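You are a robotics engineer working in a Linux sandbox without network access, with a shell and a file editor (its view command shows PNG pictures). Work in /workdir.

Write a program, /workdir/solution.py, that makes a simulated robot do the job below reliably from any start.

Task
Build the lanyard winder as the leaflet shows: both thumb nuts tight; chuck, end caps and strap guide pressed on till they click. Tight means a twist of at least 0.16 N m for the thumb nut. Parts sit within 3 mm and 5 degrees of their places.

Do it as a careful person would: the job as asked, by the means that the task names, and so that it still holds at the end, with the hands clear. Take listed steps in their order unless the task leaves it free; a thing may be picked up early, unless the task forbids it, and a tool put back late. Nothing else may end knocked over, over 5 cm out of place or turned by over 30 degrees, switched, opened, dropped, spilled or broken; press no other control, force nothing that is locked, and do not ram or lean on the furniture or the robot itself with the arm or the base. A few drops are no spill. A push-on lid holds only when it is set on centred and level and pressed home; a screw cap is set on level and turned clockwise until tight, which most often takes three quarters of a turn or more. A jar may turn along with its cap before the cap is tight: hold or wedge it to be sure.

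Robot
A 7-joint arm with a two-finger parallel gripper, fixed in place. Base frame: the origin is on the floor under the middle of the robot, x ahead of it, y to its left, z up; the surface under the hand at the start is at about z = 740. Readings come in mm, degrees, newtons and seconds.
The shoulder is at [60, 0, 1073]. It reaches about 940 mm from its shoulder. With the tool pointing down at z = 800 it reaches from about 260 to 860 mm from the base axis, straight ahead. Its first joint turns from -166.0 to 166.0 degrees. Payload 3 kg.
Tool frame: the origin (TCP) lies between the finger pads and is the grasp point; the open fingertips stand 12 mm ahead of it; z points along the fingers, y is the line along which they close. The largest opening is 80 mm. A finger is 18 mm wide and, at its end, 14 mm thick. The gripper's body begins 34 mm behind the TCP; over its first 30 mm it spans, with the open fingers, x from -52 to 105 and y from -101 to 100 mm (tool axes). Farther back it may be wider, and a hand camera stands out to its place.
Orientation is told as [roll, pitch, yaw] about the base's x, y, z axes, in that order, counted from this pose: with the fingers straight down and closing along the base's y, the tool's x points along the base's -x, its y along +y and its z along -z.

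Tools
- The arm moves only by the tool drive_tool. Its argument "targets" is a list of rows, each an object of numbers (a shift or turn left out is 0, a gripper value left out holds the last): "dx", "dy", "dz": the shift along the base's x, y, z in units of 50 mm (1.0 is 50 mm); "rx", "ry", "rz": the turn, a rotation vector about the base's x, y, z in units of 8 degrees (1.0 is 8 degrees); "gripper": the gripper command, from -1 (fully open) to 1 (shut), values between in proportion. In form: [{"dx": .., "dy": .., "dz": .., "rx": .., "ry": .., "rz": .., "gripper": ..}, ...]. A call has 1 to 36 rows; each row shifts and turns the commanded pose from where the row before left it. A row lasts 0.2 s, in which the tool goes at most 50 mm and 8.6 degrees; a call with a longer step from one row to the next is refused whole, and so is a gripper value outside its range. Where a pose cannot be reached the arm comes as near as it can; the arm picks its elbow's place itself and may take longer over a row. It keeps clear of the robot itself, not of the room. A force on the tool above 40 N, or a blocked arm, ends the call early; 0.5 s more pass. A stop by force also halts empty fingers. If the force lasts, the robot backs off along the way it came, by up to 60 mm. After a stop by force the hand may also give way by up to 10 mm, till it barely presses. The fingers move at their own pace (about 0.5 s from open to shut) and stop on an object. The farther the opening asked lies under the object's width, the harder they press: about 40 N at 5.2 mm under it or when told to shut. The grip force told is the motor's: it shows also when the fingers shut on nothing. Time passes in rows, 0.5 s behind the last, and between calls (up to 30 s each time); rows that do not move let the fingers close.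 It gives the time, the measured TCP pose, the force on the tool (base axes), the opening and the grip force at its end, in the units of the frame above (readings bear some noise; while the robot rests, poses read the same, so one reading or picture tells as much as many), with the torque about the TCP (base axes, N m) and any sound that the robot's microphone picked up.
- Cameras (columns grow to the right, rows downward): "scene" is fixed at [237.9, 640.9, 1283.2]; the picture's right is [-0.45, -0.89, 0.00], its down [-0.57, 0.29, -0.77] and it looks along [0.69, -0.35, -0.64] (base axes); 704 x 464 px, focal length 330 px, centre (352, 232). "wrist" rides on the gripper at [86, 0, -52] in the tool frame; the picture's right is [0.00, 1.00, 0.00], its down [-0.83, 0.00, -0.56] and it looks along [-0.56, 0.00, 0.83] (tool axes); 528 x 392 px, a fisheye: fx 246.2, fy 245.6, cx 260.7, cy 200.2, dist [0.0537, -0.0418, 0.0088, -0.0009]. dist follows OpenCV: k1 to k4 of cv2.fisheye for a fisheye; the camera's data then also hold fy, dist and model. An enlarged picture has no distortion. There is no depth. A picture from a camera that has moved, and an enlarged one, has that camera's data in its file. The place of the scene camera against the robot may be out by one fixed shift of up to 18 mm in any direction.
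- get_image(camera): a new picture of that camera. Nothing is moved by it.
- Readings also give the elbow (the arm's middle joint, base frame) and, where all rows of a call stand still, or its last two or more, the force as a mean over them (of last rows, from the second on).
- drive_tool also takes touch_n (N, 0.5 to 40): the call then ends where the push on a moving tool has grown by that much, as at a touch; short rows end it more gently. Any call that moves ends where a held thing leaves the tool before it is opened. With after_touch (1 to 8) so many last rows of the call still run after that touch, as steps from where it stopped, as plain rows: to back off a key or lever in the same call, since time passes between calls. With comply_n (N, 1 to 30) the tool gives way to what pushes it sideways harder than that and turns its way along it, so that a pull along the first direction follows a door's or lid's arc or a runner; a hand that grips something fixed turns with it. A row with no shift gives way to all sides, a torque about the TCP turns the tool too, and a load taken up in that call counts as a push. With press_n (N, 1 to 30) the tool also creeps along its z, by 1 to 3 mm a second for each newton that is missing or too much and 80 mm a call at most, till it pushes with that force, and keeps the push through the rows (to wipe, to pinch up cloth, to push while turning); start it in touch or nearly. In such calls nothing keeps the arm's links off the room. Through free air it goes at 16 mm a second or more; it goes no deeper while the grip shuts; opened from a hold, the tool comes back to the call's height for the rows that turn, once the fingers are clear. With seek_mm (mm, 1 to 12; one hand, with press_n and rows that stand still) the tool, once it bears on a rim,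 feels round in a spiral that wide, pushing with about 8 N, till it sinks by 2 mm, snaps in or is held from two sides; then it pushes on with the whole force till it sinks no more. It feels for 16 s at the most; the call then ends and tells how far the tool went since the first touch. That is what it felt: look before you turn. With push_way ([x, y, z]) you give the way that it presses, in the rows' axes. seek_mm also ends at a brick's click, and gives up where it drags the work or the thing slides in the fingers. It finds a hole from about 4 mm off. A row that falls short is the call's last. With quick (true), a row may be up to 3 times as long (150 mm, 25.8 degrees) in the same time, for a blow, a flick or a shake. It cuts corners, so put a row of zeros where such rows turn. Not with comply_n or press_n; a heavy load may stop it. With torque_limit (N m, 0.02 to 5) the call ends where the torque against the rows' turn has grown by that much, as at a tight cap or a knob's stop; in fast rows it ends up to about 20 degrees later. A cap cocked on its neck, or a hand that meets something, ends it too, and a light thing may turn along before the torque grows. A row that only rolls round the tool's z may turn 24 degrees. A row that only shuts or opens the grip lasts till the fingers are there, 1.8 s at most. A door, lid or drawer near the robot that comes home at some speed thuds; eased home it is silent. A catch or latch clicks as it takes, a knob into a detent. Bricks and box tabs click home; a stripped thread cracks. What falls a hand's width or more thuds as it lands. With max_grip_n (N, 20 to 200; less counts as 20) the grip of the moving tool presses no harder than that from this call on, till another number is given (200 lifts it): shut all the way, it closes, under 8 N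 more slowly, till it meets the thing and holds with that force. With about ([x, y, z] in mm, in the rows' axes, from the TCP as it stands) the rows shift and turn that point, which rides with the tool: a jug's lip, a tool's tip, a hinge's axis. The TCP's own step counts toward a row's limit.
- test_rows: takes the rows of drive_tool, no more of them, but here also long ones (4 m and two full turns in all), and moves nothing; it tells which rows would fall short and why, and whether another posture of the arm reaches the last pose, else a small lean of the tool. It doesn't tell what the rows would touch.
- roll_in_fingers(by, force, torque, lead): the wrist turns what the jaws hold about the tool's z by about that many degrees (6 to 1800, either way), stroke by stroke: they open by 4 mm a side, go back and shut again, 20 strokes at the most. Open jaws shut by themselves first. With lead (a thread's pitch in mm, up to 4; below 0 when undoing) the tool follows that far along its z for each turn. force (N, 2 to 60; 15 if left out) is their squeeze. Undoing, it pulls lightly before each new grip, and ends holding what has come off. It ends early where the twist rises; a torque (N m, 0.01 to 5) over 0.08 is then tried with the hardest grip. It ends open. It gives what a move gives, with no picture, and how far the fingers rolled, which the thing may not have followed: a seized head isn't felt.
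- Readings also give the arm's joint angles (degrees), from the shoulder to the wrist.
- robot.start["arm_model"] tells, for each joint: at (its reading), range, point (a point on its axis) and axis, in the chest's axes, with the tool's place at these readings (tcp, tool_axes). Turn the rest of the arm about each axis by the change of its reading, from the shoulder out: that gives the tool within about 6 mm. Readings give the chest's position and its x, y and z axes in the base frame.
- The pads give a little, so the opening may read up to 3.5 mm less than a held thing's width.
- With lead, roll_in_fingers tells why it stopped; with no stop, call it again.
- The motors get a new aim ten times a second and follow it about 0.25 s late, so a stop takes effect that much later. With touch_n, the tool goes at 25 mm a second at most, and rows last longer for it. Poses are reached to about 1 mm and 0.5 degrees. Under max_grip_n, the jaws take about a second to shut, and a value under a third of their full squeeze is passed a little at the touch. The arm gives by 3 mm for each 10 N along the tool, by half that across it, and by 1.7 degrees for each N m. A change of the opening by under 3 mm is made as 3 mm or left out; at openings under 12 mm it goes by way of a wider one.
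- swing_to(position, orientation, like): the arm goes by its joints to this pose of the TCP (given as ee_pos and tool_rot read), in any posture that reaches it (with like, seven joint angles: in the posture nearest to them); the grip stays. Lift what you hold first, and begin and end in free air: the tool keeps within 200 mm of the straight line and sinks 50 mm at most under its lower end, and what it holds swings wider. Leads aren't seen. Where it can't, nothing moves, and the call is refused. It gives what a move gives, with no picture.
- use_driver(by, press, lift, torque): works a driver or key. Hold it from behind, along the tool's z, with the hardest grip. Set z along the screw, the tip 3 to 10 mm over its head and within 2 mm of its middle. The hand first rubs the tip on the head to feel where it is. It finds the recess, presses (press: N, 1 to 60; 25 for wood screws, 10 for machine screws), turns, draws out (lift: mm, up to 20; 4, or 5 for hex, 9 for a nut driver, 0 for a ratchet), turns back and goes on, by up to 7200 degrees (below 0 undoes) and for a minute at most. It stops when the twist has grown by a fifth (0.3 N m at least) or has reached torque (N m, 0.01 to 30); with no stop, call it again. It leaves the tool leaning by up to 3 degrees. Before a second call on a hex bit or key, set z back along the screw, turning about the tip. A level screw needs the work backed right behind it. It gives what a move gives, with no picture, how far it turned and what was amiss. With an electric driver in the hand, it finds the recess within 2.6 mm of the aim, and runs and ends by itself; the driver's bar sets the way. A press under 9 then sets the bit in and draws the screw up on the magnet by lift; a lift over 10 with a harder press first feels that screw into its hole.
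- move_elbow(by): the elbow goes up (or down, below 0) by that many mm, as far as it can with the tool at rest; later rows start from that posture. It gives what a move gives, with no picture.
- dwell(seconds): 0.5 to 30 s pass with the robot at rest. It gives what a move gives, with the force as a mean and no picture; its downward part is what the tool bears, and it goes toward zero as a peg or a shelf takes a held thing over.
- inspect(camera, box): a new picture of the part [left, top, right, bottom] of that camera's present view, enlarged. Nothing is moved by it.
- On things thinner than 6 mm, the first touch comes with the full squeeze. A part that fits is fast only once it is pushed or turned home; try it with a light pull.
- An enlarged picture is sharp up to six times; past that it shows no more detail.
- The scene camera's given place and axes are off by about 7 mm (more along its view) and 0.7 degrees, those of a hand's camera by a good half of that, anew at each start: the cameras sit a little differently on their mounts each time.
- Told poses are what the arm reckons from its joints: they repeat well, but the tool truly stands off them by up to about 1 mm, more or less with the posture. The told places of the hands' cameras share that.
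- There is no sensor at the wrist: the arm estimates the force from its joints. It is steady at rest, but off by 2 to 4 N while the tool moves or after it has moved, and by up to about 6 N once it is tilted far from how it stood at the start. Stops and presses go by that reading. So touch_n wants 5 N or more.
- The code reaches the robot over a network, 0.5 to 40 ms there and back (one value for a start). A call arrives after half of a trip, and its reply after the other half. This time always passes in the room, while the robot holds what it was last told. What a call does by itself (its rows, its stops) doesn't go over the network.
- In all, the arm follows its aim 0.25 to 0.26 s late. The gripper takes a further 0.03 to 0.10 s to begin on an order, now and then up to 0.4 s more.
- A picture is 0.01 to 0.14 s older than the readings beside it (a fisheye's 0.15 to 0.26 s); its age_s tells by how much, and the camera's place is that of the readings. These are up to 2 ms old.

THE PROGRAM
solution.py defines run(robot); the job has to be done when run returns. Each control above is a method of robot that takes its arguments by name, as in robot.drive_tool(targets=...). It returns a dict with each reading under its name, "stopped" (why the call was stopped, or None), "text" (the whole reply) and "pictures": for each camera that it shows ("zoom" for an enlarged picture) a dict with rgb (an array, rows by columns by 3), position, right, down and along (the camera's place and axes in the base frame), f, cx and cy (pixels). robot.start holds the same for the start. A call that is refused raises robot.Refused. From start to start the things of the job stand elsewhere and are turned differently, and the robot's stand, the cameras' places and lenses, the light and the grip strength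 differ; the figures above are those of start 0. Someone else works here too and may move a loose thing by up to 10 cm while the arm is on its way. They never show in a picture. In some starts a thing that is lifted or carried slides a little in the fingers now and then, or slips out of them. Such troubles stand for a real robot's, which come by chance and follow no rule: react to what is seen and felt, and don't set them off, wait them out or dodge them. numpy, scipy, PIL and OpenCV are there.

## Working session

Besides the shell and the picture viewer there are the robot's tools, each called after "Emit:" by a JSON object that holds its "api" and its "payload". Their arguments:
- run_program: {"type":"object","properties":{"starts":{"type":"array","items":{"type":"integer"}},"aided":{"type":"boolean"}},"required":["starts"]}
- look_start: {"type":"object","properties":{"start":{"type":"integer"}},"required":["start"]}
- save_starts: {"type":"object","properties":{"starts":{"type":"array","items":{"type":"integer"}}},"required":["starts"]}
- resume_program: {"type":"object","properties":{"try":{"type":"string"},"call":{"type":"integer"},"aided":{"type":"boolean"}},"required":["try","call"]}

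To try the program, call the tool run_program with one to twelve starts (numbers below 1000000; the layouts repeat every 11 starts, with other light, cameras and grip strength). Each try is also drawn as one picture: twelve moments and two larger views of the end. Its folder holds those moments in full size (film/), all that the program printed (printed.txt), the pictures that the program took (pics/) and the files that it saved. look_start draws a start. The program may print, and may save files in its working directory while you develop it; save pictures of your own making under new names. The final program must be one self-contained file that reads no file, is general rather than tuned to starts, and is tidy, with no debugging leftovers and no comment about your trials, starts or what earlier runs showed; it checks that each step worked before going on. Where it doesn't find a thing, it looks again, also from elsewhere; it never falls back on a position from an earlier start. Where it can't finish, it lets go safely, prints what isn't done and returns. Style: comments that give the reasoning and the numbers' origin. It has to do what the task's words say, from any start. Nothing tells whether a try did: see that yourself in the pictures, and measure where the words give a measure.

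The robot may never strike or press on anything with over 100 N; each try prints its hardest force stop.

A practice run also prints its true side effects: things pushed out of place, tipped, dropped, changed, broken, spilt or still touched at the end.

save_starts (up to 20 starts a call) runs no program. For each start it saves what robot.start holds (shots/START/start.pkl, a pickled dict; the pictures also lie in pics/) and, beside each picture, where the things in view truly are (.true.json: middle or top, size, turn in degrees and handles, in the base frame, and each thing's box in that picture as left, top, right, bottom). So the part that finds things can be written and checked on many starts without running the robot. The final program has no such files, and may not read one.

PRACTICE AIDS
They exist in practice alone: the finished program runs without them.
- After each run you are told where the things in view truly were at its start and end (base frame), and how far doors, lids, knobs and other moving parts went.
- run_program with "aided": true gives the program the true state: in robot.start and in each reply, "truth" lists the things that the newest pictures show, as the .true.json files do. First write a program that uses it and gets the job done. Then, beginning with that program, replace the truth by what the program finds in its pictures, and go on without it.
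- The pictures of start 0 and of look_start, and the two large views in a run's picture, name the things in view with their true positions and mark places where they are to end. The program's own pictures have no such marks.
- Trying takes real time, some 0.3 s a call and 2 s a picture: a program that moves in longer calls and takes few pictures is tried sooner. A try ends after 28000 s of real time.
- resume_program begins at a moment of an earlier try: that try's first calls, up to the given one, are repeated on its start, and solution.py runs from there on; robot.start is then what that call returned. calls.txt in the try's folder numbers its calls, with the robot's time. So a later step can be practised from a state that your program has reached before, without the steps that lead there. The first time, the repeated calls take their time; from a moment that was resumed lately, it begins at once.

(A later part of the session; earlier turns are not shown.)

```bash
cd /workdir && cat src/70_plans.py
```

```text
# ---------------------------------------------------------------- planning

# Where an upright part is held, as (the TCP's height over its foot, its width there). The fingertips,
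# 12.2 mm ahead, stay just above the table, a gear's disc, the roller's lower flange or the chuck's
# shoulder. Bush and strap guide are held high, so that the palm clears the posts and the end caps.
HOLDS = {BUSH: (16.0, 22), CRANK: (24.0, 25.8), WHITE: (24.0, 25.8), BLUE: (24.0, 25.8), NUT: (17.0, 29.5),
         CHUCK: (34.5, 12.5), ROLLER: (17.5, 22), CAP: (15.0, 16), GUIDE: (30.0, 20)}
# Where a part that is not upright is held, as (a height on its axis, its width there), and how far
# from upright it may be let go: under two thirds of the angle at which it would tip.
SIDE_HOLDS = {BUSH: (5.5, 22, 40), WHITE: (5, 53, 45), BLUE: (5, 47, 40), NUT: (9, 29.5, 34), CHUCK: (33, 70, 13),
              ROLLER: (14, 22, 28), CAP: (8, 16, 30), GUIDE: (24, 20, 10)}
LEAST_GAP = 2.5
PUSH_FITS = (CHUCK, CAP, GUIDE)
# A thumb nut sinks by 1.5 mm a turn. It is tightened to half as much again as the 0.16 N m asked for,
# which is still under the 0.3 N m at which the pads of a weak grip slip on it.
LEAD, TWIST, STROKE = 1.5, 0.24, 110


class Step:
    """A part to fit: on which post, the height of that post's top, and that of the part's foot once home."""

    def __init__(self, kind, where, post, entry, foot):
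        self.kind, self.post, self.entry, self.foot, self.rise = kind, post, entry, foot, entry - foot
        self.name = f'{kind.name} on {where}'


STEPS = (
    [Step(BUSH, f'gear post {k + 1}', GEAR_POSTS[k], entry, 14) for k, entry in enumerate((62, 62, 49))]
    + [Step(kind, f'gear post {k + 1}', GEAR_POSTS[k], entry, 25)
       for k, (kind, entry) in enumerate(((CRANK, 62), (WHITE, 62), (BLUE, 49)))]
    + [Step(NUT, f'gear post {k + 1}', GEAR_POSTS[k], 62, 50.3) for k in (0, 1)]
    + [Step(CHUCK, 'the blue gear', GEAR_POSTS[2], 57, 49)]
    + [Step(ROLLER, f'roller post {k + 1}', post, 110, 72) for k, post in enumerate(ROLLER_POSTS)]
    + [Step(CAP, f'roller post {k + 1}', post, 110, 101) for k, post in enumerate(ROLLER_POSTS)]
    + [Step(GUIDE, 'the square post', GUIDE_POST, 70, 60)])


class Grasp:
    """A way to take a part: the tool's pose, the part's width there and the opening to come in with.

    If the part is only to be set down elsewhere, `drop` is its pose as it is let go and `rest` its pose
    after that, `lack` degrees further on.
    """

    def __init__(self, tool, width, opening):
        self.tool, self.width, self.opening = tool, width, opening
        self.drop = self.rest = None
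        self.cost = self.lack = 0.0


def clear_of(tool, floor, opening):
    """The tool's pose, raised as far as the fingertips need to stay 1.5 mm over a floor."""
    lowest = tool[2, 3] + tool[2, 2] * 12.2 - abs(tool[2, 0]) * 9 - abs(tool[2, 1]) * (opening / 2 + 14.5)
    return raised(tool, max(0.0, floor + 1.5 - lowest))


def boxes_round(kind, pose):
    """Boxes in the tool's frame round a held part, in slices, since it may stand aslant of the fingers."""
    points = apply(pose, kind.cloud)
    slices = [points[abs(points[:, 0] - x) < 11] for x in np.arange(points[:, 0].min() + 8, points[:, 0].max() + 8, 16)]
    return np.array([np.c_[part.min(0), part.max(0)] for part in slices if len(part)])


def gripped(part, tool):
    """A part's pose in the tool's frame once the jaws have shut and so have squared it."""
    pose = inverse(tool) @ part.pose
    if part.upright or tilt_of(part.pose) > 160:
        return turn(*np.degrees(np.cross(pose[:3, 2], unit(pose[:3, 2] * [1, 0, 1])))) @ pose
    return pose


def hover_over(part, grasp):
    """The pose over a grasp from which the part is looked at: the fingertips are 12 mm above it."""
    return clear_of(grasp.tool, part.top + 12, grasp.opening)


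def seat_yaws(scene, step):
    """The turns against the plate in which a part may sit: as the leaflet shows, and gears in mesh."""
    kind = step.kind
    if not kind.period:
        return np.arange(0, 360, 10.0)
    first = 0.0
    if kind in (WHITE, BLUE):
        # The gears stand in a row along x: where the last one has a tooth, this one needs a gap.
        last = next(part for part in reversed(scene.mounted) if part.kind.teeth)
        teeth = heading((inverse(scene.plate) @ last.pose)[:, 0]) * last.kind.teeth.count
        first = 180 + (180 - wrap(teeth)) / kind.teeth.count
    return first + np.arange(round(360 / kind.period)) * kind.period


def cramp(gap):
    """What a narrow gap counts against a plan; 14 mm are plenty."""
    return 2 * (14 - np.minimum(gap, 14))


def best_seat(scene, step, in_hand, opening):
    """The seat that suits hand and arm best for a part held at `in_hand`, and its cost; None if there is none."""
    seats = np.array([scene.plate @ shift(*step.post, step.foot) @ turn(z=yaw) for yaw in seat_yaws(scene, step)])
    tools = seats @ inverse(in_hand)
    boxes = hand_boxes(opening, HOLDS[step.kind][1])
    boxes[:2, 2, 1] -= 8  # The fingertips are meant to end close over the plate, the gears or a roller.
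    gaps = np.minimum(*(scene.clearance(raised(tools, rise), boxes, step.post)
                        for rise in (0, step.rise + 14)))
    costs = np.where(gaps < LEAST_GAP, np.inf, cramp(gaps) + Posture(tools, scene.shoulder).strain)
    return (seats[costs.argmin()] if costs.min() < np.inf else None), costs.min()


def best_turn(scene, step, tool, boxes, sweep=0):
    """The tool's pose turned about the post to where it has most room while it sweeps clockwise; or None."""
    tools = np.array([moved_to(turn(z=-yaw) @ tool, tool[:3, 3]) for yaw in range(0, 360, 10)])
    gaps = scene.clearance(tools, boxes, step.post)
    costs = np.where(gaps < LEAST_GAP, np.inf, cramp(gaps) + Posture(tools, scene.shoulder).strain)
    costs = np.mean([np.roll(costs, -k) for k in range(sweep // 10 + 1)], 0)
    return tools[costs.argmin()] if costs.min() < np.inf else None


def roomy(scene, part, grasps):
    """Those of a part's grasps that leave room all the way down and haven't failed; the easiest come first."""
    for failed in scene.shunned:
        grasps = [grasp for grasp in grasps if np.linalg.norm(np.r_[difference(grasp.tool, failed)]) > 14]
    handicaps = {grasp: grasp.cost for grasp in grasps}
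    for share in (0, 0.5, 1):
        if not grasps:
            return []
        tools = np.array([moved_to(grasp.tool, grasp.tool[:3, 3] * (1 - share) + hover_over(part, grasp)[:3, 3] * share)
                          for grasp in grasps])
        gaps, sizes = np.zeros(len(grasps)), np.array([(grasp.opening, grasp.width) for grasp in grasps])
        for opening, width in np.unique(sizes, axis=0):
            alike = np.all(sizes == (opening, width), 1)
            # The crank's handle counts as an obstacle, so jaws that are to close on it are checked while open.
            gaps[alike] = scene.clearance(tools[alike], hand_boxes(opening, None if part.kind is CRANK else width), part)
        for grasp, gap, strain in zip(grasps, gaps, Posture(tools, scene.shoulder).strain):
            grasp.cost = max(grasp.cost, handicaps[grasp] + cramp(gap) + strain + 0.3 * (180 - tilt_of(grasp.tool)))
        grasps = [grasp for grasp, gap in zip(grasps, gaps) if gap >= LEAST_GAP]
    return sorted(grasps, key=lambda grasp: grasp.cost)


def grasps_of(part, leans, rolls=(0,), play=14, pitch=10, anyhow=False):
    """The ways to close on a part: leaning and rolled by these angles, with this play between the jaws.

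    Round parts are tried every `pitch` degrees. A lying part is taken across and the crank wheel by its hub;
    `anyhow` also allows the one to be taken end on and the other by its handle.
    """
    kind, grasps = part.kind, []
    yaws = np.arange(0, 360, pitch if kind.teeth or not kind.period else kind.period)
    height, width = (HOLDS if part.upright else SIDE_HOLDS)[kind][:2]
    if part.upright:
        holds = [((0, 0, height), width, yaws + 90 * (kind is CHUCK))]
        holds += [(HANDLE.at + (0, 0, 41), 12.4, yaws)] * (anyhow and kind is CRANK)
    elif tilt_of(part.pose) > 160:
        holds = [((0, 0, height), width, yaws + heading(part.pose[:, 0]))]
    else:
        yaws = heading(part.pose[:, 2]) + np.array([0, 180])
        length = np.ptp(apply(part.pose, kind.hull) @ unit(part.pose[:3, 2] * [1, 1, 0]))
        holds = [((0, 0, height), width, yaws)] + [(kind.middle, length, yaws + 90)] * anyhow
    for point, width, yaws in holds:
        # The roller's jaws have to pass its upper flange.
        opening = min(width + play + 5 * (kind is ROLLER), 80)
        for yaw, lean, roll in itertools.product(yaws, leans, rolls):
            if part.upright:
                # The hand follows any slant of the part, and its fingertips keep their height for any lean.
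                tool = raised(tool_pose(point, yaw, lean), 12.2 * (math.cos(math.radians(lean)) - 1)) @ turn(x=roll)
                tool = part.pose @ clear_of(tool, 10 * bool(kind.teeth), opening)
            else:
                tool = tool_pose(apply(part.pose, point), yaw, lean) @ turn(x=roll)
            grasps.append(Grasp(clear_of(tool, part.bottom + 1.2, opening), width, opening))
            grasps[-1].cost = 60 * abs(tool[2, 1])
    return grasps


def plan_to_fit(scene, part, step):
    """A grasp from above with which the part can go on to its post, or None."""
    best = None
    for grasp in roomy(scene, part, grasps_of(part, (0, -5, 5, -10, 10)))[:40] if part.upright else []:
        if best and (grasp.cost + 4 >= best.cost or not part.kind.period):
            break
        grasp.cost += best_seat(scene, step, gripped(part, grasp.tool), grasp.opening - 6)[1]
        if grasp.cost < (best.cost if best else np.inf):
            best = grasp
    return best


def rate_places(scene, part, places):
    """The room that a part would have at each place, and a cost that also counts the reach and the way there."""
    points = scene.obstacles(part)[0]
    tall = points[:, 2] > scene.table + 52
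    room = np.minimum(cdist(places[:, :2], points[~tall, :2]).min(1), cdist(places[:, :2], points[tall, :2]).min(1) - 60)
    room = np.minimum(room, scene.within_ends(places) - 100) - part.kind.radius
    # From 780 mm on, the hand has to lean outward to get there.
    reach = np.linalg.norm((places - scene.shoulder)[:, :2], axis=1)
    return room, (abs(reach - 560) / 4 + np.maximum(reach - 780, 0) - np.minimum(room, 110)
                  + np.linalg.norm(places - part.middle, axis=1) / 25)


def free_places(scene, part):
    """Places on the table with room for the hand all round, within easy reach; the best come first."""
    places = apply(scene.plate, [(x, y, 0) for x in range(-480, 481, 30) for y in range(-320, 61, 30)])
    room, cost = rate_places(scene, part, places)
    chosen = []
    for k in np.argsort(cost):
        if room[k] > 20 and len(chosen) < 5 and all(np.linalg.norm(places[k] - other) > 70 for other in chosen):
            chosen.append(places[k])
    return chosen


def grounded(part, spin):
    """The part's pose once it is turned by `spin` and set on a floor at the origin."""
    pose = spin @ shift(*-part.middle) @ part.pose
    return raised(pose, -apply(pose, part.kind.hull)[:, 2].min())


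def swung(part, tool, angle):
    """The same for a turn about the jaws' closing line."""
    return grounded(part, turn(*tool[:3, 1] * angle))


def settled(part):
    """The same for the least turn that brings the part into an attitude in which it can rest."""
    tilt = tilt_of(part.pose)
    rest = min(part.kind.tilts, key=lambda other: abs(other - tilt))
    return grounded(part, turn(*unit(np.cross([0, 0, 1], part.pose[:3, 2])) * (rest - tilt)))


def turn_overs(part):
    """Grasps with which the hand can bring a part upright, or from its head on to its side."""
    kind, tilt, grasps = part.kind, tilt_of(part.pose), []
    most = SIDE_HOLDS[kind][2]
    for grasp in grasps_of(part, np.arange(-54, 55, 3)):
        if tilt > 160:
            angles = [180 - kind.lying, kind.lying - 180]
        else:
            angles = [math.copysign(tilt, np.cross(part.pose[:3, 2], [0, 0, 1]) @ grasp.tool[:3, 1])]
        for angle, lack in itertools.product(angles, (0, most / 2, most)):
            drop = swung(part, grasp.tool, angle - math.copysign(lack, angle))
            release = clear_of(drop @ inverse(part.pose) @ grasp.tool, 0, 0)
            if apply(release, HAND_CORNERS)[..., 2].min() > LEAST_GAP:
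                option = Grasp(part.pose @ inverse(drop) @ release, grasp.width, grasp.opening)
                option.drop, option.rest, option.lack = drop, swung(part, grasp.tool, angle), lack
                grasps.append(option)
                break
    return grasps


def plan_to_set_down(scene, part, grasps, goes_on):
    """The first of these grasps with which the part can be set down so that it `goes_on`, or None."""
    places = free_places(scene, part)
    for grasp, place in itertools.product(grasps[:8], places):
        frames = np.array([shift(*place) @ turn(z=yaw) for yaw in range(0, 360, 15)])
        tools = frames @ grasp.drop @ inverse(gripped(part, grasp.tool))
        gaps = np.minimum(*(scene.clearance(raised(tools, rise), hand_boxes(grasp.opening, grasp.width), part)
                            for rise in (0, 60)))
        for k in np.argsort(Posture(tools, scene.shoulder).strain + cramp(gaps))[:12]:
            if gaps[k] >= LEAST_GAP and goes_on(frames[k] @ grasp.rest):
                grasp.drop, grasp.rest = frames[k] @ grasp.drop, frames[k] @ grasp.rest
                return grasp
    return None


def plan(scene, part, step, depth=2):
    """The next grasp of a part on its way to its post: to fit it, to turn it over, or to bring it nearer."""
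    def goes_on(pose):
        before = part.pose, part.askew
        part.put(pose)
        further = plan(scene, part, step, 0 if part.upright else 1)
        part.put(*before)
        return further is not None

    grasp = None if part.askew else plan_to_fit(scene, part, step)
    if grasp is None and depth > 0 and not part.upright:
        options = sorted(roomy(scene, part, turn_overs(part)), key=lambda option: option.cost + 0.5 * option.lack)
        grasp = plan_to_set_down(scene, part, options, goes_on)
    # In a tight spot the jaws come in narrower and may be rolled a little; the part then rolls with them.
    for fineness in ({}, {'rolls': (0, -6, 6) if part.upright else (0,), 'play': 9, 'pitch': 6}):
        if grasp is None and depth > 1:
            options = roomy(scene, part, grasps_of(part, np.arange(-45, 46, 5), anyhow=True, **fineness))[:8]
            for option in options:
                option.drop = option.rest = settled(part)
            grasp = plan_to_set_down(scene, part, options, goes_on)
    return grasp


def plan_to_drag(scene, part):
    """For a part that no grasp gets at: a pose with the shut fingertips on its top, and a shift toward room; or None."""
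    cloud = apply(part.pose, part.kind.cloud)
    top = part.middle.copy() if part.upright else apply(part.pose, (0, 0, SIDE_HOLDS[part.kind][0]))
    top[2] = cloud[np.linalg.norm((cloud - top)[:, :2], axis=1) < 15, 2].max()
    inward, touches = unit((scene.shoulder - top) * [1, 1, 0]), []
    points = [top, top + min(part.kind.radius / 3, 10) * inward]
    if part.kind is CRANK:
        # At the end of the arm's reach, the near rim of its disc may be all that can be touched.
        points += [apply(part.pose, (0, 0, 10)) + apply(turn(z=side), 49 * inward) for side in (0, -30, 30)]
    for point, yaw, lean, roll in itertools.product(points, range(0, 360, 12), range(-48, 49, 12), (0, -12, 12, -24, 24)):
        tool = tool_pose(point, yaw, lean) @ turn(x=roll)
        # The lowest edge or corner of the fingertips, 18 x 28 mm, is what touches.
        touches.append(Grasp(tool @ shift(*np.sign(tool[2, :2].round(2)) * (9, 14), -12.2), 0, 0))
        touches[-1].cost = 3 * math.dist(point, top) + abs(roll)
    touches = roomy(scene, part, touches)[:40]
    shifts = np.array([turn(z=way)[:3, 0] * length for way in range(0, 360, 15) for length in (35, 70)])
    others = scene.obstacles(part)[0]
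    others = others[(others[:, 2] > part.bottom + 2) & (np.linalg.norm(others - top, axis=1) < 170)]
    others = np.vstack([others, scene.shoulder])

    def gap(step):
        return min(cdist(cloud + step, others).min(), 7)

    for step in shifts[np.argsort(rate_places(scene, part, scene.surface_under(top) + shifts)[1])]:
        way = np.linspace(0, step, 8)[1:]
        if min(map(gap, way)) > gap(0) - 1:
            for touch in touches:
                if scene.clearance([shift(*x) @ touch.tool for x in way], hand_boxes(0), part).min() >= LEAST_GAP:
                    return touch, step
    return None


def route(scene, start, goal, boxes):
    """Legs from one pose to another as (end, row length in mm), as low and direct as leaves room; or None."""
    hub = apply(scene.plate, (0, -60, 0))
    ends = np.minimum(scene.clearance([start, goal], boxes, passing=True), 15)
    ends[ends == -99] = 0
    tried = {}

    def pace(first, last):
        """The row length for a leg, or 0: 15 mm of room are asked for, except over and near an end that has less."""
        key = np.round([first, last], 2).tobytes()
        if key not in tried:
            poses = np.array(glide(first, last, scene.shoulder, 16))
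            gaps = scene.clearance(poses, boxes, passing=True)
            away = np.array([np.linalg.norm((poses - end)[:, :2, 3], axis=1) for end in (start, goal)])
            wanted = np.minimum(15, (np.maximum(0.8 * ends - 1, ends - 2.5)[:, None] + 0.03 * np.maximum(away - 50, 0)).min(0))
            # An awkward posture at the start must not keep the arm from leaving it.
            leaving = (gaps == -99) & (np.linalg.norm((poses - start)[:, :3, 3], axis=1) < 60)
            tried[key] = 0 if np.any((gaps < wanted) & ~leaving) else float(np.clip(4 + 2 * gaps.min(), 12, 45))
        return tried[key]

    def way_out(pose, height, share, climb):
        """Up by `climb` at most, or back along the fingers, then up to `height`, drawn in by a share and righted."""
        first = raised(pose, np.clip(scene.table + height - pose[2, 3], 0, climb)) if climb else pose @ shift(z=-130)
        tilt, yaw = tilt_and_yaw(pose, scene.shoulder)
        point = first[:3, 3] + share * (hub - first[:3, 3])
        point[2] = max(scene.table + height, first[2, 3])
        return [first, shift(*point) @ turn(*tilt * max(0, 1 - 2 * share)) @ turn(z=yaw) @ DOWN]

    exits = [(0, 400), (0.15, 400), (0.5, 400), (0.15, 15), (0.5, 15), (0, 0), (0.5, 0)]
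    ways = itertools.product((95, 130, 165, 225, 315), exits, exits)
    for height, out, back in sorted(ways, key=lambda way: way[0] + sum(200 * share - climb / 10 for share, climb in way[1:])):
        stops = [start]
        for pose in (*way_out(start, height, *out), *way_out(goal, height, *back)[::-1], goal):
            if not np.allclose(pose, stops[-1], atol=0.01):
                stops.append(pose)
        legs = list(zip(stops, stops[1:]))
        # The legs at the ends are shared by many ways, so they are tried first.
        if all(pace(*leg) for leg in legs[:2] + legs[::-1]):
            return [(last, pace(first, last)) for first, last in legs]
    return None


def aimed_at(point, distance, yaw, lean):
    """The tool's pose at which the camera looks at a point from this far."""
    pose = tool_pose((0, 0, 0), yaw, lean)
    return moved_to(pose, point - apply(pose @ TOLD_MOUNT, (0, 0, distance)))


def viewpoints(scene, point, distance, boxes, variant=0):
    """Poses with room to spare from which the camera sees a point past the leaflet; `variant` varies the side."""
    bearing = heading(point - scene.shoulder) + (0, 40, -40)[variant % 3]
    leaflet = apply(scene.leaflet, LEAFLET_CLOUD)
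    for farther, lean, yaw in itertools.product((1, 1.3, 1.6), (10, -8, -25), (0, 30, -30, 60, -60)):
        pose = aimed_at(point, farther * distance, bearing + yaw, lean)
        eye = (pose @ TOLD_MOUNT)[:3, 3]
        if scene.clearance([pose], boxes)[0] > 20 and cdist(np.linspace(point, eye, 20)[2:], leaflet).min() > 22:
            yield pose
```

```bash
cd /workdir && sed -n 1,300p src/80_job.py
```

```text
# ---------------------------------------------------------------- the job

TRIES = 8


class Job:
    """Looks, fetches and fits, and checks each step before the next."""

    def __init__(self, robot):
        self.arm = Arm(robot)
        self.scene = Scene(self.arm.shoulder)
        self.held = None  # The part in the fingers, with its pose in the tool's frame.
        self.width = 0.0
        self.tried = None  # The last step whose part has been brought over its post.

    # ------------------------------------------------ getting about

    def boxes(self):
        boxes = hand_boxes(self.arm.opening)
        return np.concatenate([boxes, boxes_round(self.held.kind, self.held.pose)]) if self.held else boxes

    def check_hold(self):
        """The pads give by up to 3.5 mm; jaws that have shut further have lost the part."""
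        if self.held and self.arm.opening < self.width - 4.5:
            part, self.held = self.held, None
            place = self.scene.surface_under(apply(self.arm.pose @ part.pose, part.kind.middle))
            self.scene.loose.append(Part(part.kind, part.kind.resting(place, 0)))
            raise Slipped(f'the {part.kind.name} left the fingers')

    def travel(self, goal):
        """Goes to a pose in free air by a way that has been checked for room."""
        legs = route(self.scene, self.arm.pose, goal, self.boxes())
        if legs is None:
            raise Setback('there is no clear way')
        for end, step in legs:
            if end[2, 3] < self.arm.height - 20:
                self.arm.raise_elbow()
            arrived = self.arm.move(end, step)
            self.check_hold()
            if not arrived or np.linalg.norm(difference(self.arm.pose, end)[0]) > 12:
                raise Setback(f'the arm was held up ({self.arm.reply["stopped"]})')

    def lift(self, height):
        """Straight up, and gently at first, since the hand may be close to things."""
        start = self.arm.aim
        self.arm.drive([raised(start, rise) for rise in (2, 5, *np.arange(10, height, 10), height) if rise <= height])
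        self.check_hold()

    # ------------------------------------------------ looking

    def survey(self):
        """Finds the plate, the leaflet, the table's ends and the parts, and calibrates the camera."""
        arm, scene = self.arm, self.scene
        self.find_plate()
        # The leaflet, 270 mm high, stands behind the plate; this pose is 350 mm up and in front of both.
        back = scene.plate @ turn(z=180 * (scene.plate[:2, 1] @ (scene.plate[:2, 3] - arm.shoulder[:2]) < 0))
        arm.move(tool_pose(apply(back, (0, -150, 350)), heading(back[:, 1])), 40)
        arm.rest()
        wide, whole = arm.look(), arm.enlarge(apply(back, (0, 0, 30)), 240)
        scene.plate = fit_plate(whole, PLATE, scene.plate)[0]
        scene.leaflet = search_pose(wide, [LEAFLET_RULES], back @ shift(y=190),
                                    [(200, 7), (110, 5), None, None, None, (20, 2)], axes=back, blur=1.5)[0]
        scene.ends = [self.find_end(wide, back @ turn(z=side) @ shift(x=600), 250, 15) for side in (0, 180)]
        # Views from both sides and from above tell the camera's true mount from the plate's place.
        views = [whole]
        for x, yaw, lean in ((-40, 40, 0), (100, 40, 0), (60, 0, 28), (100, -40, 0), (-40, -40, 0)):
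            point = apply(scene.plate, (x, 0, 50))
            pose = aimed_at(point, 290, heading(back[:, 1]) + yaw, lean)
            if scene.clearance([pose], self.boxes())[0] > 20:
                self.travel(pose)
                arm.rest()
                views.append(arm.enlarge(point, 90))
        arm.mount, scene.plate, agreement = calibrate(views, scene.plate)
        if agreement < 0.55:
            raise Setback('the pictures of the plate do not agree')
        scene.leaflet = search_pose(whole, [LEAFLET_RULES], scene.leaflet,
                                    [(12, 1), (12, 1), None, None, None, (2.5, 0.25)], axes=back, blur=1)[0]
        for side in (0, 1):
            frame = back @ shift(y=-20) @ turn(z=180 * side)
            self.travel(aimed_at(apply(frame, (270, 0, 0)), 480, heading(back[:, 1]), 14))
            arm.rest()
            scene.ends[side] = self.find_end(arm.look(), scene.ends[side], 40, 3)
            for x in (130, 430):
                self.take_in(arm.enlarge(apply(frame, (x, 0, 0)), 250))

    def find_plate(self):
        """Looks for the plate from high up, straight ahead and then to either side."""
        arm, finds = self.arm, []
        arm.grip(80)
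        arm.move(moved_to(arm.pose, (*arm.pose[:2, 3], TABLE + 380)), 30)
        for yaw in (0, -45, 45):
            arm.move(turn(z=yaw) @ tool_pose((380, 0, TABLE + 380), 0), 40)
            arm.rest()
            finds.append(find_plate(arm.look(), TABLE))
            if finds[-1][1] > 0.65:
                break
        self.scene.plate, share = max(finds, key=lambda find: find[1])
        if share < 0.25:
            raise Setback('the plate is not in sight')

    def check_plate(self):
        """Makes sure that the winder stands where it stood; if it doesn't, finds it anew."""
        arm, scene = self.arm, self.scene
        middle = apply(scene.plate, (0, 0, 30))
        if not self.go_to_see(middle, 400):
            return
        view = arm.enlarge(middle, 260)
        if winder_in(view, scene, (0, 0), [])[1] < 0.3:
            plate, agreement = fit_plate(view, scene.winder, find_plate(arm.look(), scene.table)[0])
            if agreement > 0.4:
                for part in scene.mounted:
                    part.put(plate @ inverse(scene.plate) @ part.pose)
                scene.plate = plate

    @staticmethod
    def find_end(view, guess, slack, swing):
        return search_pose(view, [TABLE_END], guess, [(slack, 2.5), None, None, None, None, (swing, 0.5)],
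                           axes=guess, blur=0.8)[0]

    def take_in(self, view):
        """Brings the list of loose parts up to date with a picture; gives those that it shows."""
        sighting = Sighting(view, self.scene, self.held)
        found = sighting.parts()
        unseen = [part for part in self.scene.loose if part.kind in self.scene.unmounted() and not sighting.shows(part)]
        for part in found[:]:
            # A part cut by the picture's rim or half hidden is known better from before.
            for twin in [old for old in unseen if np.linalg.norm(old.middle - part.middle) < 8 + old.kind.radius]:
                if twin.score > part.score and not sighting.shows(part):
                    found.remove(part)
                    break
                unseen.remove(twin)
        self.scene.loose = unseen + found
        return found

    def go_to_see(self, point, distance, variant=0):
        """Brings the camera to rest where it sees a point; tells whether there is such a place."""
        for pose in viewpoints(self.scene, point, distance, self.boxes(), variant):
            if route(self.scene, self.arm.pose, pose, self.boxes()) is not None:
                self.travel(pose)
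                self.arm.rest()
                return True
        return False

    def look_at(self, point, radius=130, variant=0):
        """Goes to look at what lies round a point; gives the parts seen."""
        return self.take_in(self.arm.enlarge(point, radius)) if self.go_to_see(point, 2.2 * radius, variant) else []

    def track_down(self, kind, spot):
        """Looks round a spot till all parts of a kind are accounted for; a lost one may lean on something."""
        scene, views = self.scene, []

        def doubtful(part):
            tried = any(np.linalg.norm(tool[:3, 3] - part.middle) < 20 + kind.radius / 2 for tool in scene.shunned)
            return part.kind is kind and np.linalg.norm(part.middle - spot) < 200 and (part.score < 1.0 or tried)

        for variant in range(3):
            if self.go_to_see(spot, 380, variant):
                views.append(self.arm.enlarge(spot, 180))
                self.take_in(views[-1])
                if sum(part.kind is kind and not doubtful(part) for part in scene.loose) >= scene.unmounted().count(kind):
                    return
        others = [part for part in scene.loose if doubtful(part) and not part.askew]
        scene.loose = [part for part in scene.loose if not doubtful(part)]
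        found = find_askew(views, scene, kind, spot) if len(views) > 1 else None
        scene.loose += [found] if found else others

    def find(self, kind, passed_over):
        """A loose part of this kind, just seen: where one was last seen, near there, or anywhere on the table."""
        scene = self.scene

        def known():
            parts = [part for part in scene.loose if part.kind is kind
                     and all(np.linalg.norm(part.middle - point) > 8 for point in passed_over)]
            return sorted(parts, key=lambda part: (part.score < 0.95, np.linalg.norm(part.middle - self.arm.pose[:3, 3])))

        def searches(last):
            yield
            for point in last:
                yield self.track_down(kind, point)
            for variant, spots in enumerate(([(-110, 0), (110, 0)], [])):
                for y, way in ((-170, 1), (110, -1)):
                    for x in (-450, -225, 0, 225, 450)[::way]:
                        yield self.look_at(apply(scene.plate, (x, y, 0)), 200, variant)
                for x, y in spots:
                    yield self.track_down(kind, apply(scene.plate, (x, y, 0)))

        for _ in searches([part.middle for part in known()][:1]):
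            for variant in range(4):
                if not known():
                    break
                aim = known()[0]
                if aim.askew:
                    return aim
                seen = self.look_at(aim.middle, variant=variant)
                if aim in scene.loose:
                    scene.loose.remove(aim)
                near = [part for part in known() if part in seen and np.linalg.norm(part.middle - aim.middle) < 70]
                if near:
                    return min(near, key=lambda part: np.linalg.norm(part.middle - aim.middle))
        return None

    # ------------------------------------------------ fetching

    def look_closely(self, part, grasp):
        """The grasp's pose as a last look from just above has it; None if the part lies otherwise than it seemed."""
        arm, scene, kind = self.arm, self.scene, part.kind
        arm.rest()
        view = arm.enlarge(part.middle, np.hypot(kind.radius, kind.height / 2) + 16)
        pose, edges, _ = max(attitudes(view, scene, kind, part.middle, 6), key=lambda fit: fit[1] - fit[2])
        # From this close a part's edges agree by 0.55 or more, and chance edges by 0.35 at most.
        if edges < 0.42:
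            raise Setback(f'the {kind.name} is no longer where it was seen')
        # The grasp follows the part; it turns with it only where flat faces or the crank's handle matter.
        swing = 0.0
        if not part.upright and tilt_of(part.pose) < 160:
            swing = wrap(heading(pose[:, 2]) - heading(part.pose[:, 2]), 360 / (1 + kind.either_way))
        elif kind in (CRANK, CHUCK, GUIDE):
            swing = wrap(heading(pose[:, 0]) - heading(part.pose[:, 0]), kind.period)
        if abs(swing) > 8 or abs(tilt_of(pose) - tilt_of(part.pose)) > 20:
            part.put(pose)
            return None
        change = shift(*apply(pose, kind.middle)) @ turn(z=swing) @ shift(*-part.middle)
        part.put(pose if kind.teeth and part.upright else change @ part.pose)
        return change @ grasp.tool

    def pick(self, part, grasp):
        """Takes a part, unless it turns out to lie otherwise than it seemed; tells whether it is held."""
        arm, scene, kind = self.arm, self.scene, part.kind
        scene.shunned.append(grasp.tool)
        arm.grip(grasp.opening)
        self.travel(hover_over(part, grasp))
        tool = grasp.tool if part.askew else self.look_closely(part, grasp)
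        if tool is None:
            scene.shunned.pop()
            return False
        if not (arm.move(raised(tool, hover_over(part, grasp)[2, 3] - tool[2, 3] - 4), 4, touch_n=10)
                and arm.move(raised(tool, 5), 4, touch_n=10)):
            raise Setback(f'the hand met something on its way to the {kind.name}')
        if not arm.feel(tool):
            arm.move(raised(arm.pose, 1), 1)
        arm.close()
        # A part that is only to be set down again may also be held by a rim that is a little wider.
        if not -4.5 < arm.opening - grasp.width < (2 if grasp.drop is None else 7) or arm.reply['gripper_force'] < 15:
            arm.grip(grasp.opening)
            raise Setback(f'the jaws did not close on the {kind.name}')
        scene.loose.remove(part)
        scene.shunned.clear()
        # The hand stands up to 1 mm off its aim; the jaws draw the part along only in their own direction.
        off = apply(inverse(tool), arm.pose[:3, 3]) * [1, 0, 1]
        self.held, self.width = Part(kind, gripped(part, tool @ shift(*off))), grasp.width
        self.lift(hover_over(part, grasp)[2, 3] - tool[2, 3] + 10)
        return True

    def see_held(self, view):
        """Fits the held part's pose anew, since it may have slid or swung between the pads; gives its agreement."""
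        kind, pose = self.held.kind, view.tool @ self.held.pose
        pivot, fits = apply(inverse(self.held.pose), (0, 0, 0)), []
        # A shift along the line of sight hardly shows, so the freer guesses have to fit clearly better.
        for across, along, swing, handicap in ((0, 0, 0, 0), (0, 12, 24, 0.05), (12, 12, 24, 0.1)):
            guess = search_pose(view, kind.solids, pose, [(across, 1), None, (along, 1), None, (swing, 3), None],
                                (), pivot, view.tool, blur=3)[0]
            if kind.teeth:
                guess = spin_gear(view, kind, guess, [], anew=False)
            spread = (0.4 + across / 8, 0.4, 0.25 + along / 8, 0.3, 0.7 + swing / 8, 0.3 + 6 * bool(kind.teeth))
            found, agreement = fit_pose([view], kind.shapes, guess, spread, (), pivot, view.tool)
            fits.append((agreement - handicap, agreement, found))
        _, agreement, pose = max(fits, key=lambda fit: fit[0])
        self.held.put(inverse(view.tool) @ pose)
        return agreement

    def put_down(self, drop, rest, opening):
        """Sets the held part on the table, by feel, and lets go."""
        arm, scene, kind = self.arm, self.scene, self.held.kind
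        self.travel(raised(drop, 30) @ inverse(self.held.pose))
        arm.rest()
        self.see_held(arm.enlarge(apply(arm.pose, self.held.middle), kind.radius + kind.height / 2 + 10))
        tool = clear_of(drop @ inverse(self.held.pose), scene.table - 1, self.width)
        arm.move(raised(tool, 6), 5, touch_n=10) and arm.feel(raised(tool, -1.5), 5)
        self.check_hold()
        self.held = None
        arm.grip(opening)
        scene.loose.append(Part(kind, rest, 1.0))
        self.lift(max(scene.loose[-1].top + 28 - arm.height, 20))

    def drag(self, part, touch, way):
        """Draws a part along the table, with the shut fingertips on its top."""
        arm = self.arm
        self.scene.shunned.append(touch.tool)
        arm.grip(0, 20)
        self.travel(hover_over(part, touch))
        if not arm.feel(raised(touch.tool, -10), 5):
            # The arm gives by 2 to 5 mm for each 10 N, so this presses with 6 to 13 N.
            arm.move(raised(arm.aim, -3), 1.5)
            arm.move(shift(*way) @ arm.aim, 2.5, touch_n=20)
            part.put(shift(*way) @ part.pose)
        self.lift(30)

    def fetch(self, step):
        """Ends holding an upright part of the step's kind so that it can go on to its post."""
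        passed_over, part = [], None
```

```bash
cd /workdir && sed -n 301,600p src/80_job.py
```

```text
        for _ in range(10):
            part = part or self.find(step.kind, passed_over)
            if part is None:
                self.scene.shunned.clear()
                raise Setback(f'no {step.kind.name} can be found or reached')
            grasp = plan(self.scene, part, step)
            if grasp is None:
                dragging = plan_to_drag(self.scene, part)
                if dragging:
                    self.drag(part, *dragging)
                else:
                    passed_over.append(part.middle)
            elif not self.pick(part, grasp):
                continue
            elif grasp.drop is None:
                return
            else:
                self.put_down(grasp.drop, grasp.rest, grasp.opening)
            part = None
        raise Setback(f'the {step.kind.name} would not come to hand')

    def set_aside(self):
        """Puts the held part down on a free place, in the resting attitude nearest to its own."""
        part = Part(self.held.kind, self.arm.pose @ self.held.pose)
        grasp = Grasp(self.arm.pose, self.width, min(self.width + 14, 80))
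        grasp.drop = grasp.rest = settled(part)
        if plan_to_set_down(self.scene, part, [grasp], lambda pose: True) is None:
            raise Setback(f'there is no place to put the {part.kind.name} down')
        self.put_down(grasp.drop, grasp.rest, grasp.opening)

    # ------------------------------------------------ fitting

    def line_up(self, step):
        """Brings the held part to just over its post, from one picture of both; gives its seat."""
        arm, kind = self.arm, step.kind
        for _ in range(3):
            before = self.held.pose
            seat = best_seat(self.scene, step, before, self.width + 8)[0]
            if seat is None:
                raise Setback(f'the {kind.name} is held so that it cannot go on')
            self.travel(raised(seat, step.rise + 14) @ inverse(before))
            arm.rest()
            view = arm.enlarge(apply(seat, (0, 0, step.rise + 8)), kind.radius + 45)
            self.check_hold()
            if self.see_held(view) < 0.28:
                raise Setback(f'the {kind.name} is not seen in the fingers')
            if np.linalg.norm(np.r_[difference(before, self.held.pose)]) < 4:
                break
        else:
            raise Setback(f'the {kind.name} keeps sliding in the fingers')
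        plate, agreement = winder_in(view, self.scene, step.post, [(kind.solids, view.tool @ self.held.pose)])
        if agreement < 0.3:
            raise Setback('the winder is not where it was')
        seat = plate @ inverse(self.scene.plate) @ seat
        for height in (8, 3):
            if not arm.move(raised(seat, step.rise + height) @ inverse(self.held.pose), 2, touch_n=8):
                raise Setback(f'the {kind.name} met something over its post')
        return seat

    def slide_on(self, step, seat):
        """Lowers the held part on to its post till it is home, or at its thread or its catch."""
        arm, kind = self.arm, step.kind
        home = (seat @ inverse(self.held.pose))[2, 3]
        # The thread takes the nut 8 mm over its seat, and a catch holds a part 1 to 2 mm over it.
        near = 9.5 if kind is NUT else 3.5 if kind in PUSH_FITS else 1.5
        for force, twist in ((8, 1), (8, -2), (14, 3), (20, -4)):
            arm.feel(raised(arm.aim, home - 2 - arm.height), 7)
            self.check_hold()
            short = arm.height - home
            if short < near:
                return
            if kind in (WHITE, BLUE) and short < 11:
                # Tooth stands on tooth: try a fifth of the pitch further, to either side in turn.
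                axis = arm.aim @ self.held.pose
                arm.move(raised(axis, 2) @ turn(z=twist * kind.period / 5) @ inverse(self.held.pose), 3)
            else:
                arm.seek(force)
                self.check_hold()
                if arm.height - home < near:
                    return
        if arm.height - home > step.rise - 3.5:
            raise Setback(f'the {kind.name} does not find its post')

    def push(self, forces):
        """Pushes straight down, harder each time, till a snap is heard; ends with the load taken off."""
        arm = self.arm
        for force in (*forces, 12):
            # The push that overcomes the catch may stop a millimetre short, so a light one follows it.
            snapped = arm.snapped
            force = 12 if snapped else force
            # The arm gives by 5 mm for each 10 N at this reach. A stop takes the load off by itself.
            goal = raised(arm.aim, -4 - force / 2)
            if arm.feel(goal, force):
                arm.aim = goal
                arm.move(arm.pose, 5)
            if snapped:
                break

    def withdraw(self, step):
        """Lifts the hand till the fingertips, or what they hold, clear the post and the part on it."""
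        top = max(step.entry, step.foot + step.kind.height) + self.scene.table
        lowest = Part(step.kind, self.arm.pose @ self.held.pose).bottom if self.held else self.arm.height - 13
        self.lift(max(top + 15 - lowest, 5))

    def put_on(self, step):
        """Puts the held part on its post, pushes it home if it has a catch, and lets go."""
        arm, kind = self.arm, step.kind
        self.tried = step
        seat = self.line_up(step)
        arm.snapped = False
        try:
            self.slide_on(step, seat)
            if kind in PUSH_FITS:
                self.push((14, 22, 29))
            self.held = None
        finally:
            if self.held is None:
                arm.grip(self.width + 8 + 5 * (kind is ROLLER))
            self.withdraw(step)

    def see_mounted(self, step):
        """The part's pose on its post and its height over its seat; None if three looks don't show it there."""
        arm, kind = self.arm, step.kind
        point = apply(self.scene.plate, (*step.post, step.foot + kind.height / 2))
        for variant in range(3):
            if variant == 0 and np.linalg.norm(arm.pose[:3, 3] - point) < 70:
                arm.grip(max(arm.opening, 50))
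                arm.rest()
            elif not self.go_to_see(point, 200, variant):
                continue
            pose, above, agreement = seen_on_post(arm.enlarge(point, kind.radius + 40), self.scene, step)
            # A part that is there agrees by 0.55 or more, a bare post by 0.2 at most.
            if agreement > 0.36:
                return pose, above
        return None

    def come_down_to(self, step, tool):
        """Brings the empty hand to a pose on the step's post from straight above; tells whether the way was free."""
        top = self.scene.table + max(step.entry, step.foot + step.kind.height) + 10 * (step.kind is NUT)
        self.travel(raised(tool, max(top + 22 - tool[2, 3], 5)))
        return self.arm.move(tool, 3, touch_n=8)

    def press_down(self, step, pose):
        """Presses on a part's top with the fingertips, harder than the pads can hold it; tells whether it got to."""
        arm, kind = self.arm, step.kind
        opening = 0 if kind in PUSH_FITS else 10 if kind is ROLLER else 14
        tool = best_turn(self.scene, step, tool_pose(apply(pose, (0, 0, kind.height + 12.2)), heading(pose[:, 0])),
                         hand_boxes(opening))
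        if tool is None:
            raise Setback(f'there is no room to press on the {kind.name}')
        arm.grip(opening)
        if not self.come_down_to(step, raised(tool, 5)):
            return False
        # No catch takes more than about 25 N, so a part that has borne 36 N without a sound was home already.
        arm.snapped = False
        arm.feel(raised(tool, -3))
        self.push((20, 30, 36) if kind in PUSH_FITS else (25,))
        return True

    def tighten(self, step, pose, above):
        """Screws down a nut that stands `above` mm over its seat; tells whether the twist rose to TWIST."""
        arm = self.arm
        # Held 17 mm over its foot, the fingers' wider part passes over the crank's handle. Their tips
        # don't, so the strokes keep to a third of a turn that has room for the open jaws.
        home = tool_pose(apply(pose, (0, 0, 17 - above)), heading(self.scene.plate[:, 0]))
        start = best_turn(self.scene, step, home, hand_boxes(46, 29.5), STROKE)
        if start is None:
            raise Setback('there is no room to turn the thumb nut')
        arm.grip(42)
        if not self.come_down_to(step, raised(start, above)):
            return False
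        stops = 0
        for _ in range(round((above + 5) / LEAD * 360 / STROKE)):
            reply = arm.note(arm.robot.roll_in_fingers(by=STROKE, force=20, torque=TWIST, lead=LEAD))
            # One stop may be a false alarm; a tight nut stops the next stroke too.
            stops = stops + 1 if 'rose to the torque' in reply['text'] else 0
            if stops == 2:
                return True
            above = max(above - LEAD * reply['fingers rolled'] / 360, -0.5)
            # The stroke has centred the hand on the nut.
            start = moved_to(start, (*arm.pose[:2, 3], start[2, 3]))
            arm.roll_back(wrap(heading(start[:, 0]) - heading(arm.aim[:, 0]) - 90) + 90)
            arm.move(raised(start, above), 5)
        return False

    def fit(self, step):
        """Gets a part on to its post, makes it fast, and checks in a picture that it sits at its place."""
        kind = step.kind
        # After a setback over the post, the part may have come down on it all the same.
        if self.tried is not step or self.see_mounted(step) is None:
            self.fetch(step)
            self.put_on(step)
        fast = self.arm.snapped if kind in PUSH_FITS else kind is not NUT
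        for remedies_left in (3, 2, 1, 0):
            seen = self.see_mounted(step)
            if seen is None:
                raise Setback(f'the {kind.name} is not on its post')
            pose, above = seen
            # The picture gives the height to 0.8 mm, and 3 mm are allowed.
            if fast and above < 2.2:
                self.scene.loose = [part for part in self.scene.loose if math.dist(part.middle[:2], pose[:2, 3]) > 12]
                self.scene.mounted.append(Part(kind, raised(pose, -above)))
                self.scene.winder += [solid.placed(*step.post, step.foot) for solid in kind.solids]
                self.arm.snapped = False
                return
            if remedies_left:
                fast = self.tighten(step, pose, above) if kind is NUT else self.press_down(step, pose)
                self.withdraw(step)
        raise Unfinished(f'the {kind.name} is on its post, but would not go home')

    # ------------------------------------------------ the whole job

    def recover(self):
        """Frees the hand after a setback and looks at what lies under it."""
        arm = self.arm
        arm.rest()
        try:
            self.check_hold()
        except Slipped:
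            pass
        spot = self.scene.surface_under(arm.pose[:3, 3])
        if self.held:
            self.set_aside()
        if self.scene.off_plate(spot) < 0:
            self.check_plate()
        self.track_down(self.scene.unmounted()[0], spot)

    def persist(self, name, task):
        """Tries a task again and again, with a fresh look in between."""
        for attempt in range(TRIES):
            try:
                if attempt and self.scene.ends:
                    self.recover()
                return task()
            except (Setback, self.arm.robot.Refused) as trouble:
                print(f'{name}: {trouble}')
        raise Unfinished(f'{name} failed {TRIES} times')

    def leave(self):
        """Lets go of what is held, on the table if it can, and takes the hand up and away from the winder."""
        for move in (lambda: self.held and self.set_aside(),
                     lambda: self.scene.ends and self.travel(
                         tool_pose(apply(self.scene.plate, (0, -140, 260)), heading(self.scene.plate[:, 1])))):
            try:
                move()
            except (Setback, self.arm.robot.Refused) as trouble:
                print(f'on leaving: {trouble}')
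        self.arm.grip(80)


def run(robot):
    job = Job(robot)
    try:
        job.persist('the first look round', job.survey)
        for step in STEPS:
            job.persist(step.name, lambda: job.fit(step))
    except Unfinished as trouble:
        print(f'Stopped: {trouble}. Not done:', '; '.join(step.name for step in STEPS[len(job.scene.mounted):]))
    else:
        print('The winder is built: all parts are seen on their seats, the nuts are tight and the push fits have clicked.')
    job.leave()
```

```bash
cd /workdir && ls runs/031_start107 | head -60 && grep -v '^  #' runs/031_start107/log.txt | grep -n -i -E 'chuck' | head -60
```

```text
calls.txt
film
film.png
log.txt
o049_pick.png
o056_line.png
o064_seat.png
o078_pick.png
o085_line.png
o092_seat.png
o107_pick.png
o114_line.png
o120_seat.png
o135_pick.png
o160_pick.png
o166_line.png
o172_seat.png
o186_pick.png
o194_line.png
o200_seat.png
o215_pick.png
o222_line.png
o229_seat.png
o244_pick.png
o251_line.png
o257_seat.png
o329_seat.png
o344_pick.png
o351_line.png
o357_seat.png
o429_seat.png
o444_pick.png
o469_pick.png
o471_trouble.png
o484_seat.png
o487_seat.png
o490_seat.png
o500_trouble.png
o514_seat.png
o517_seat.png
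o520_seat.png
o531_trouble.png
o545_seat.png
o548_seat.png
o551_seat.png
o572_pick.png
o597_pick.png
o623_pick.png
o630_line.png
o639_seat.png
o653_pick.png
o659_line.png
o666_seat.png
o680_pick.png
o686_line.png
o693_seat.png
o708_pick.png
o714_line.png
o721_seat.png
o737_pick.png
4:take_in [('thumb nut', [339.0, -348.0, 748.0], 0, np.float64(1.37)), ('roller', [415.0, -533.0, 754.0], 0, np.float64(1.28)), ('end cap', [467.0, -496.0, 747.0], 0, np.float64(1.25)), ('roller', [381.0, -633.0, 754.0], 0, np.float64(1.22)), ('end cap', [458.0, -643.0, 747.0], 0, np.float64(1.2)), ('chuck', [336.0, -703.0, 753.0], 108, np.float64(1.18)), ('strap guide', [204.0, -548.0, 750.0], 90, np.float64(1.07))]
113:===== chuck on the blue gear real 1315 cpu 58
114:take_in [('end cap', [458.0, -642.0, 747.0], 0, np.float64(1.31)), ('chuck', [337.0, -703.0, 753.0], 108, np.float64(1.3)), ('roller', [382.0, -632.0, 754.0], 0, np.float64(1.16))]
115:pick chuck [ 336.54 -703.02  752.66] lean 27 cost 29 drop
118:take_in [('chuck', [611.0, -7.0, 761.0], 0, np.float64(1.2))]
119:pick chuck [611.23  -6.78 761.25] lean 0 cost 18 
122:PRINT chuck on the blue gear: the chuck left the fingers
123:take_in [('end cap', [672.0, -441.0, 747.0], 0, np.float64(1.25)), ('roller', [718.0, -374.0, 754.0], 0, np.float64(1.12)), ('chuck', [649.0, -202.0, 761.0], 0, np.float64(0.75))]
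124:take_in [('roller', [718.0, -374.0, 754.0], 0, np.float64(1.17)), ('chuck', [655.0, -191.0, 753.0], 108, np.float64(0.76))]
125:take_in [('chuck', [647.0, -203.0, 761.0], 0, np.float64(0.85))]
126:find_askew chuck [ 610.9 -215.7  740.3] (array([ 640.96, -198.66,  779.6 ]), 139)
127:===== chuck on the blue gear real 1428 cpu 92
134:pick chuck [ 640.96 -198.66  779.6 ] lean 5 cost 24 drop
135:PRINT chuck on the blue gear: the jaws did not close on the chuck
139:find_askew chuck [ 647.5 -203.   740.3] (array([ 640.54, -198.79,  779.51]), 138)
140:===== chuck on the blue gear real 1493 cpu 118
147:pick chuck [ 640.54 -198.79  779.51] lean 0 cost 26 drop
148:PRINT chuck on the blue gear: the jaws did not close on the chuck
152:find_askew chuck [ 647.5 -203.3  740.3] (array([ 640.34, -199.08,  779.62]), 138)
153:===== chuck on the blue gear real 1559 cpu 140
160:drag chuck [ 640.34 -199.08  779.62] [-49.5  49.5   0. ] lean 0
161:take_in [('chuck', [642.0, -152.0, 753.0], 108, np.float64(1.25))]
162:pick chuck [ 641.84 -152.34  752.64] lean 0 cost 4 drop
165:take_in [('chuck', [608.0, -14.0, 753.0], 108, np.float64(1.29))]
166:pick chuck [607.99 -13.94 752.6 ] lean 27 cost 20 drop
169:take_in [('chuck', [611.0, -17.0, 761.0], 0, np.float64(1.2))]
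170:pick chuck [611.24 -17.29 761.27] lean 0 cost 19 
175:lined up chuck on the blue gear uvz [14.23 -0.35 48.9 ] tilt 0.0 yaw -180.0 home z 823.2
```

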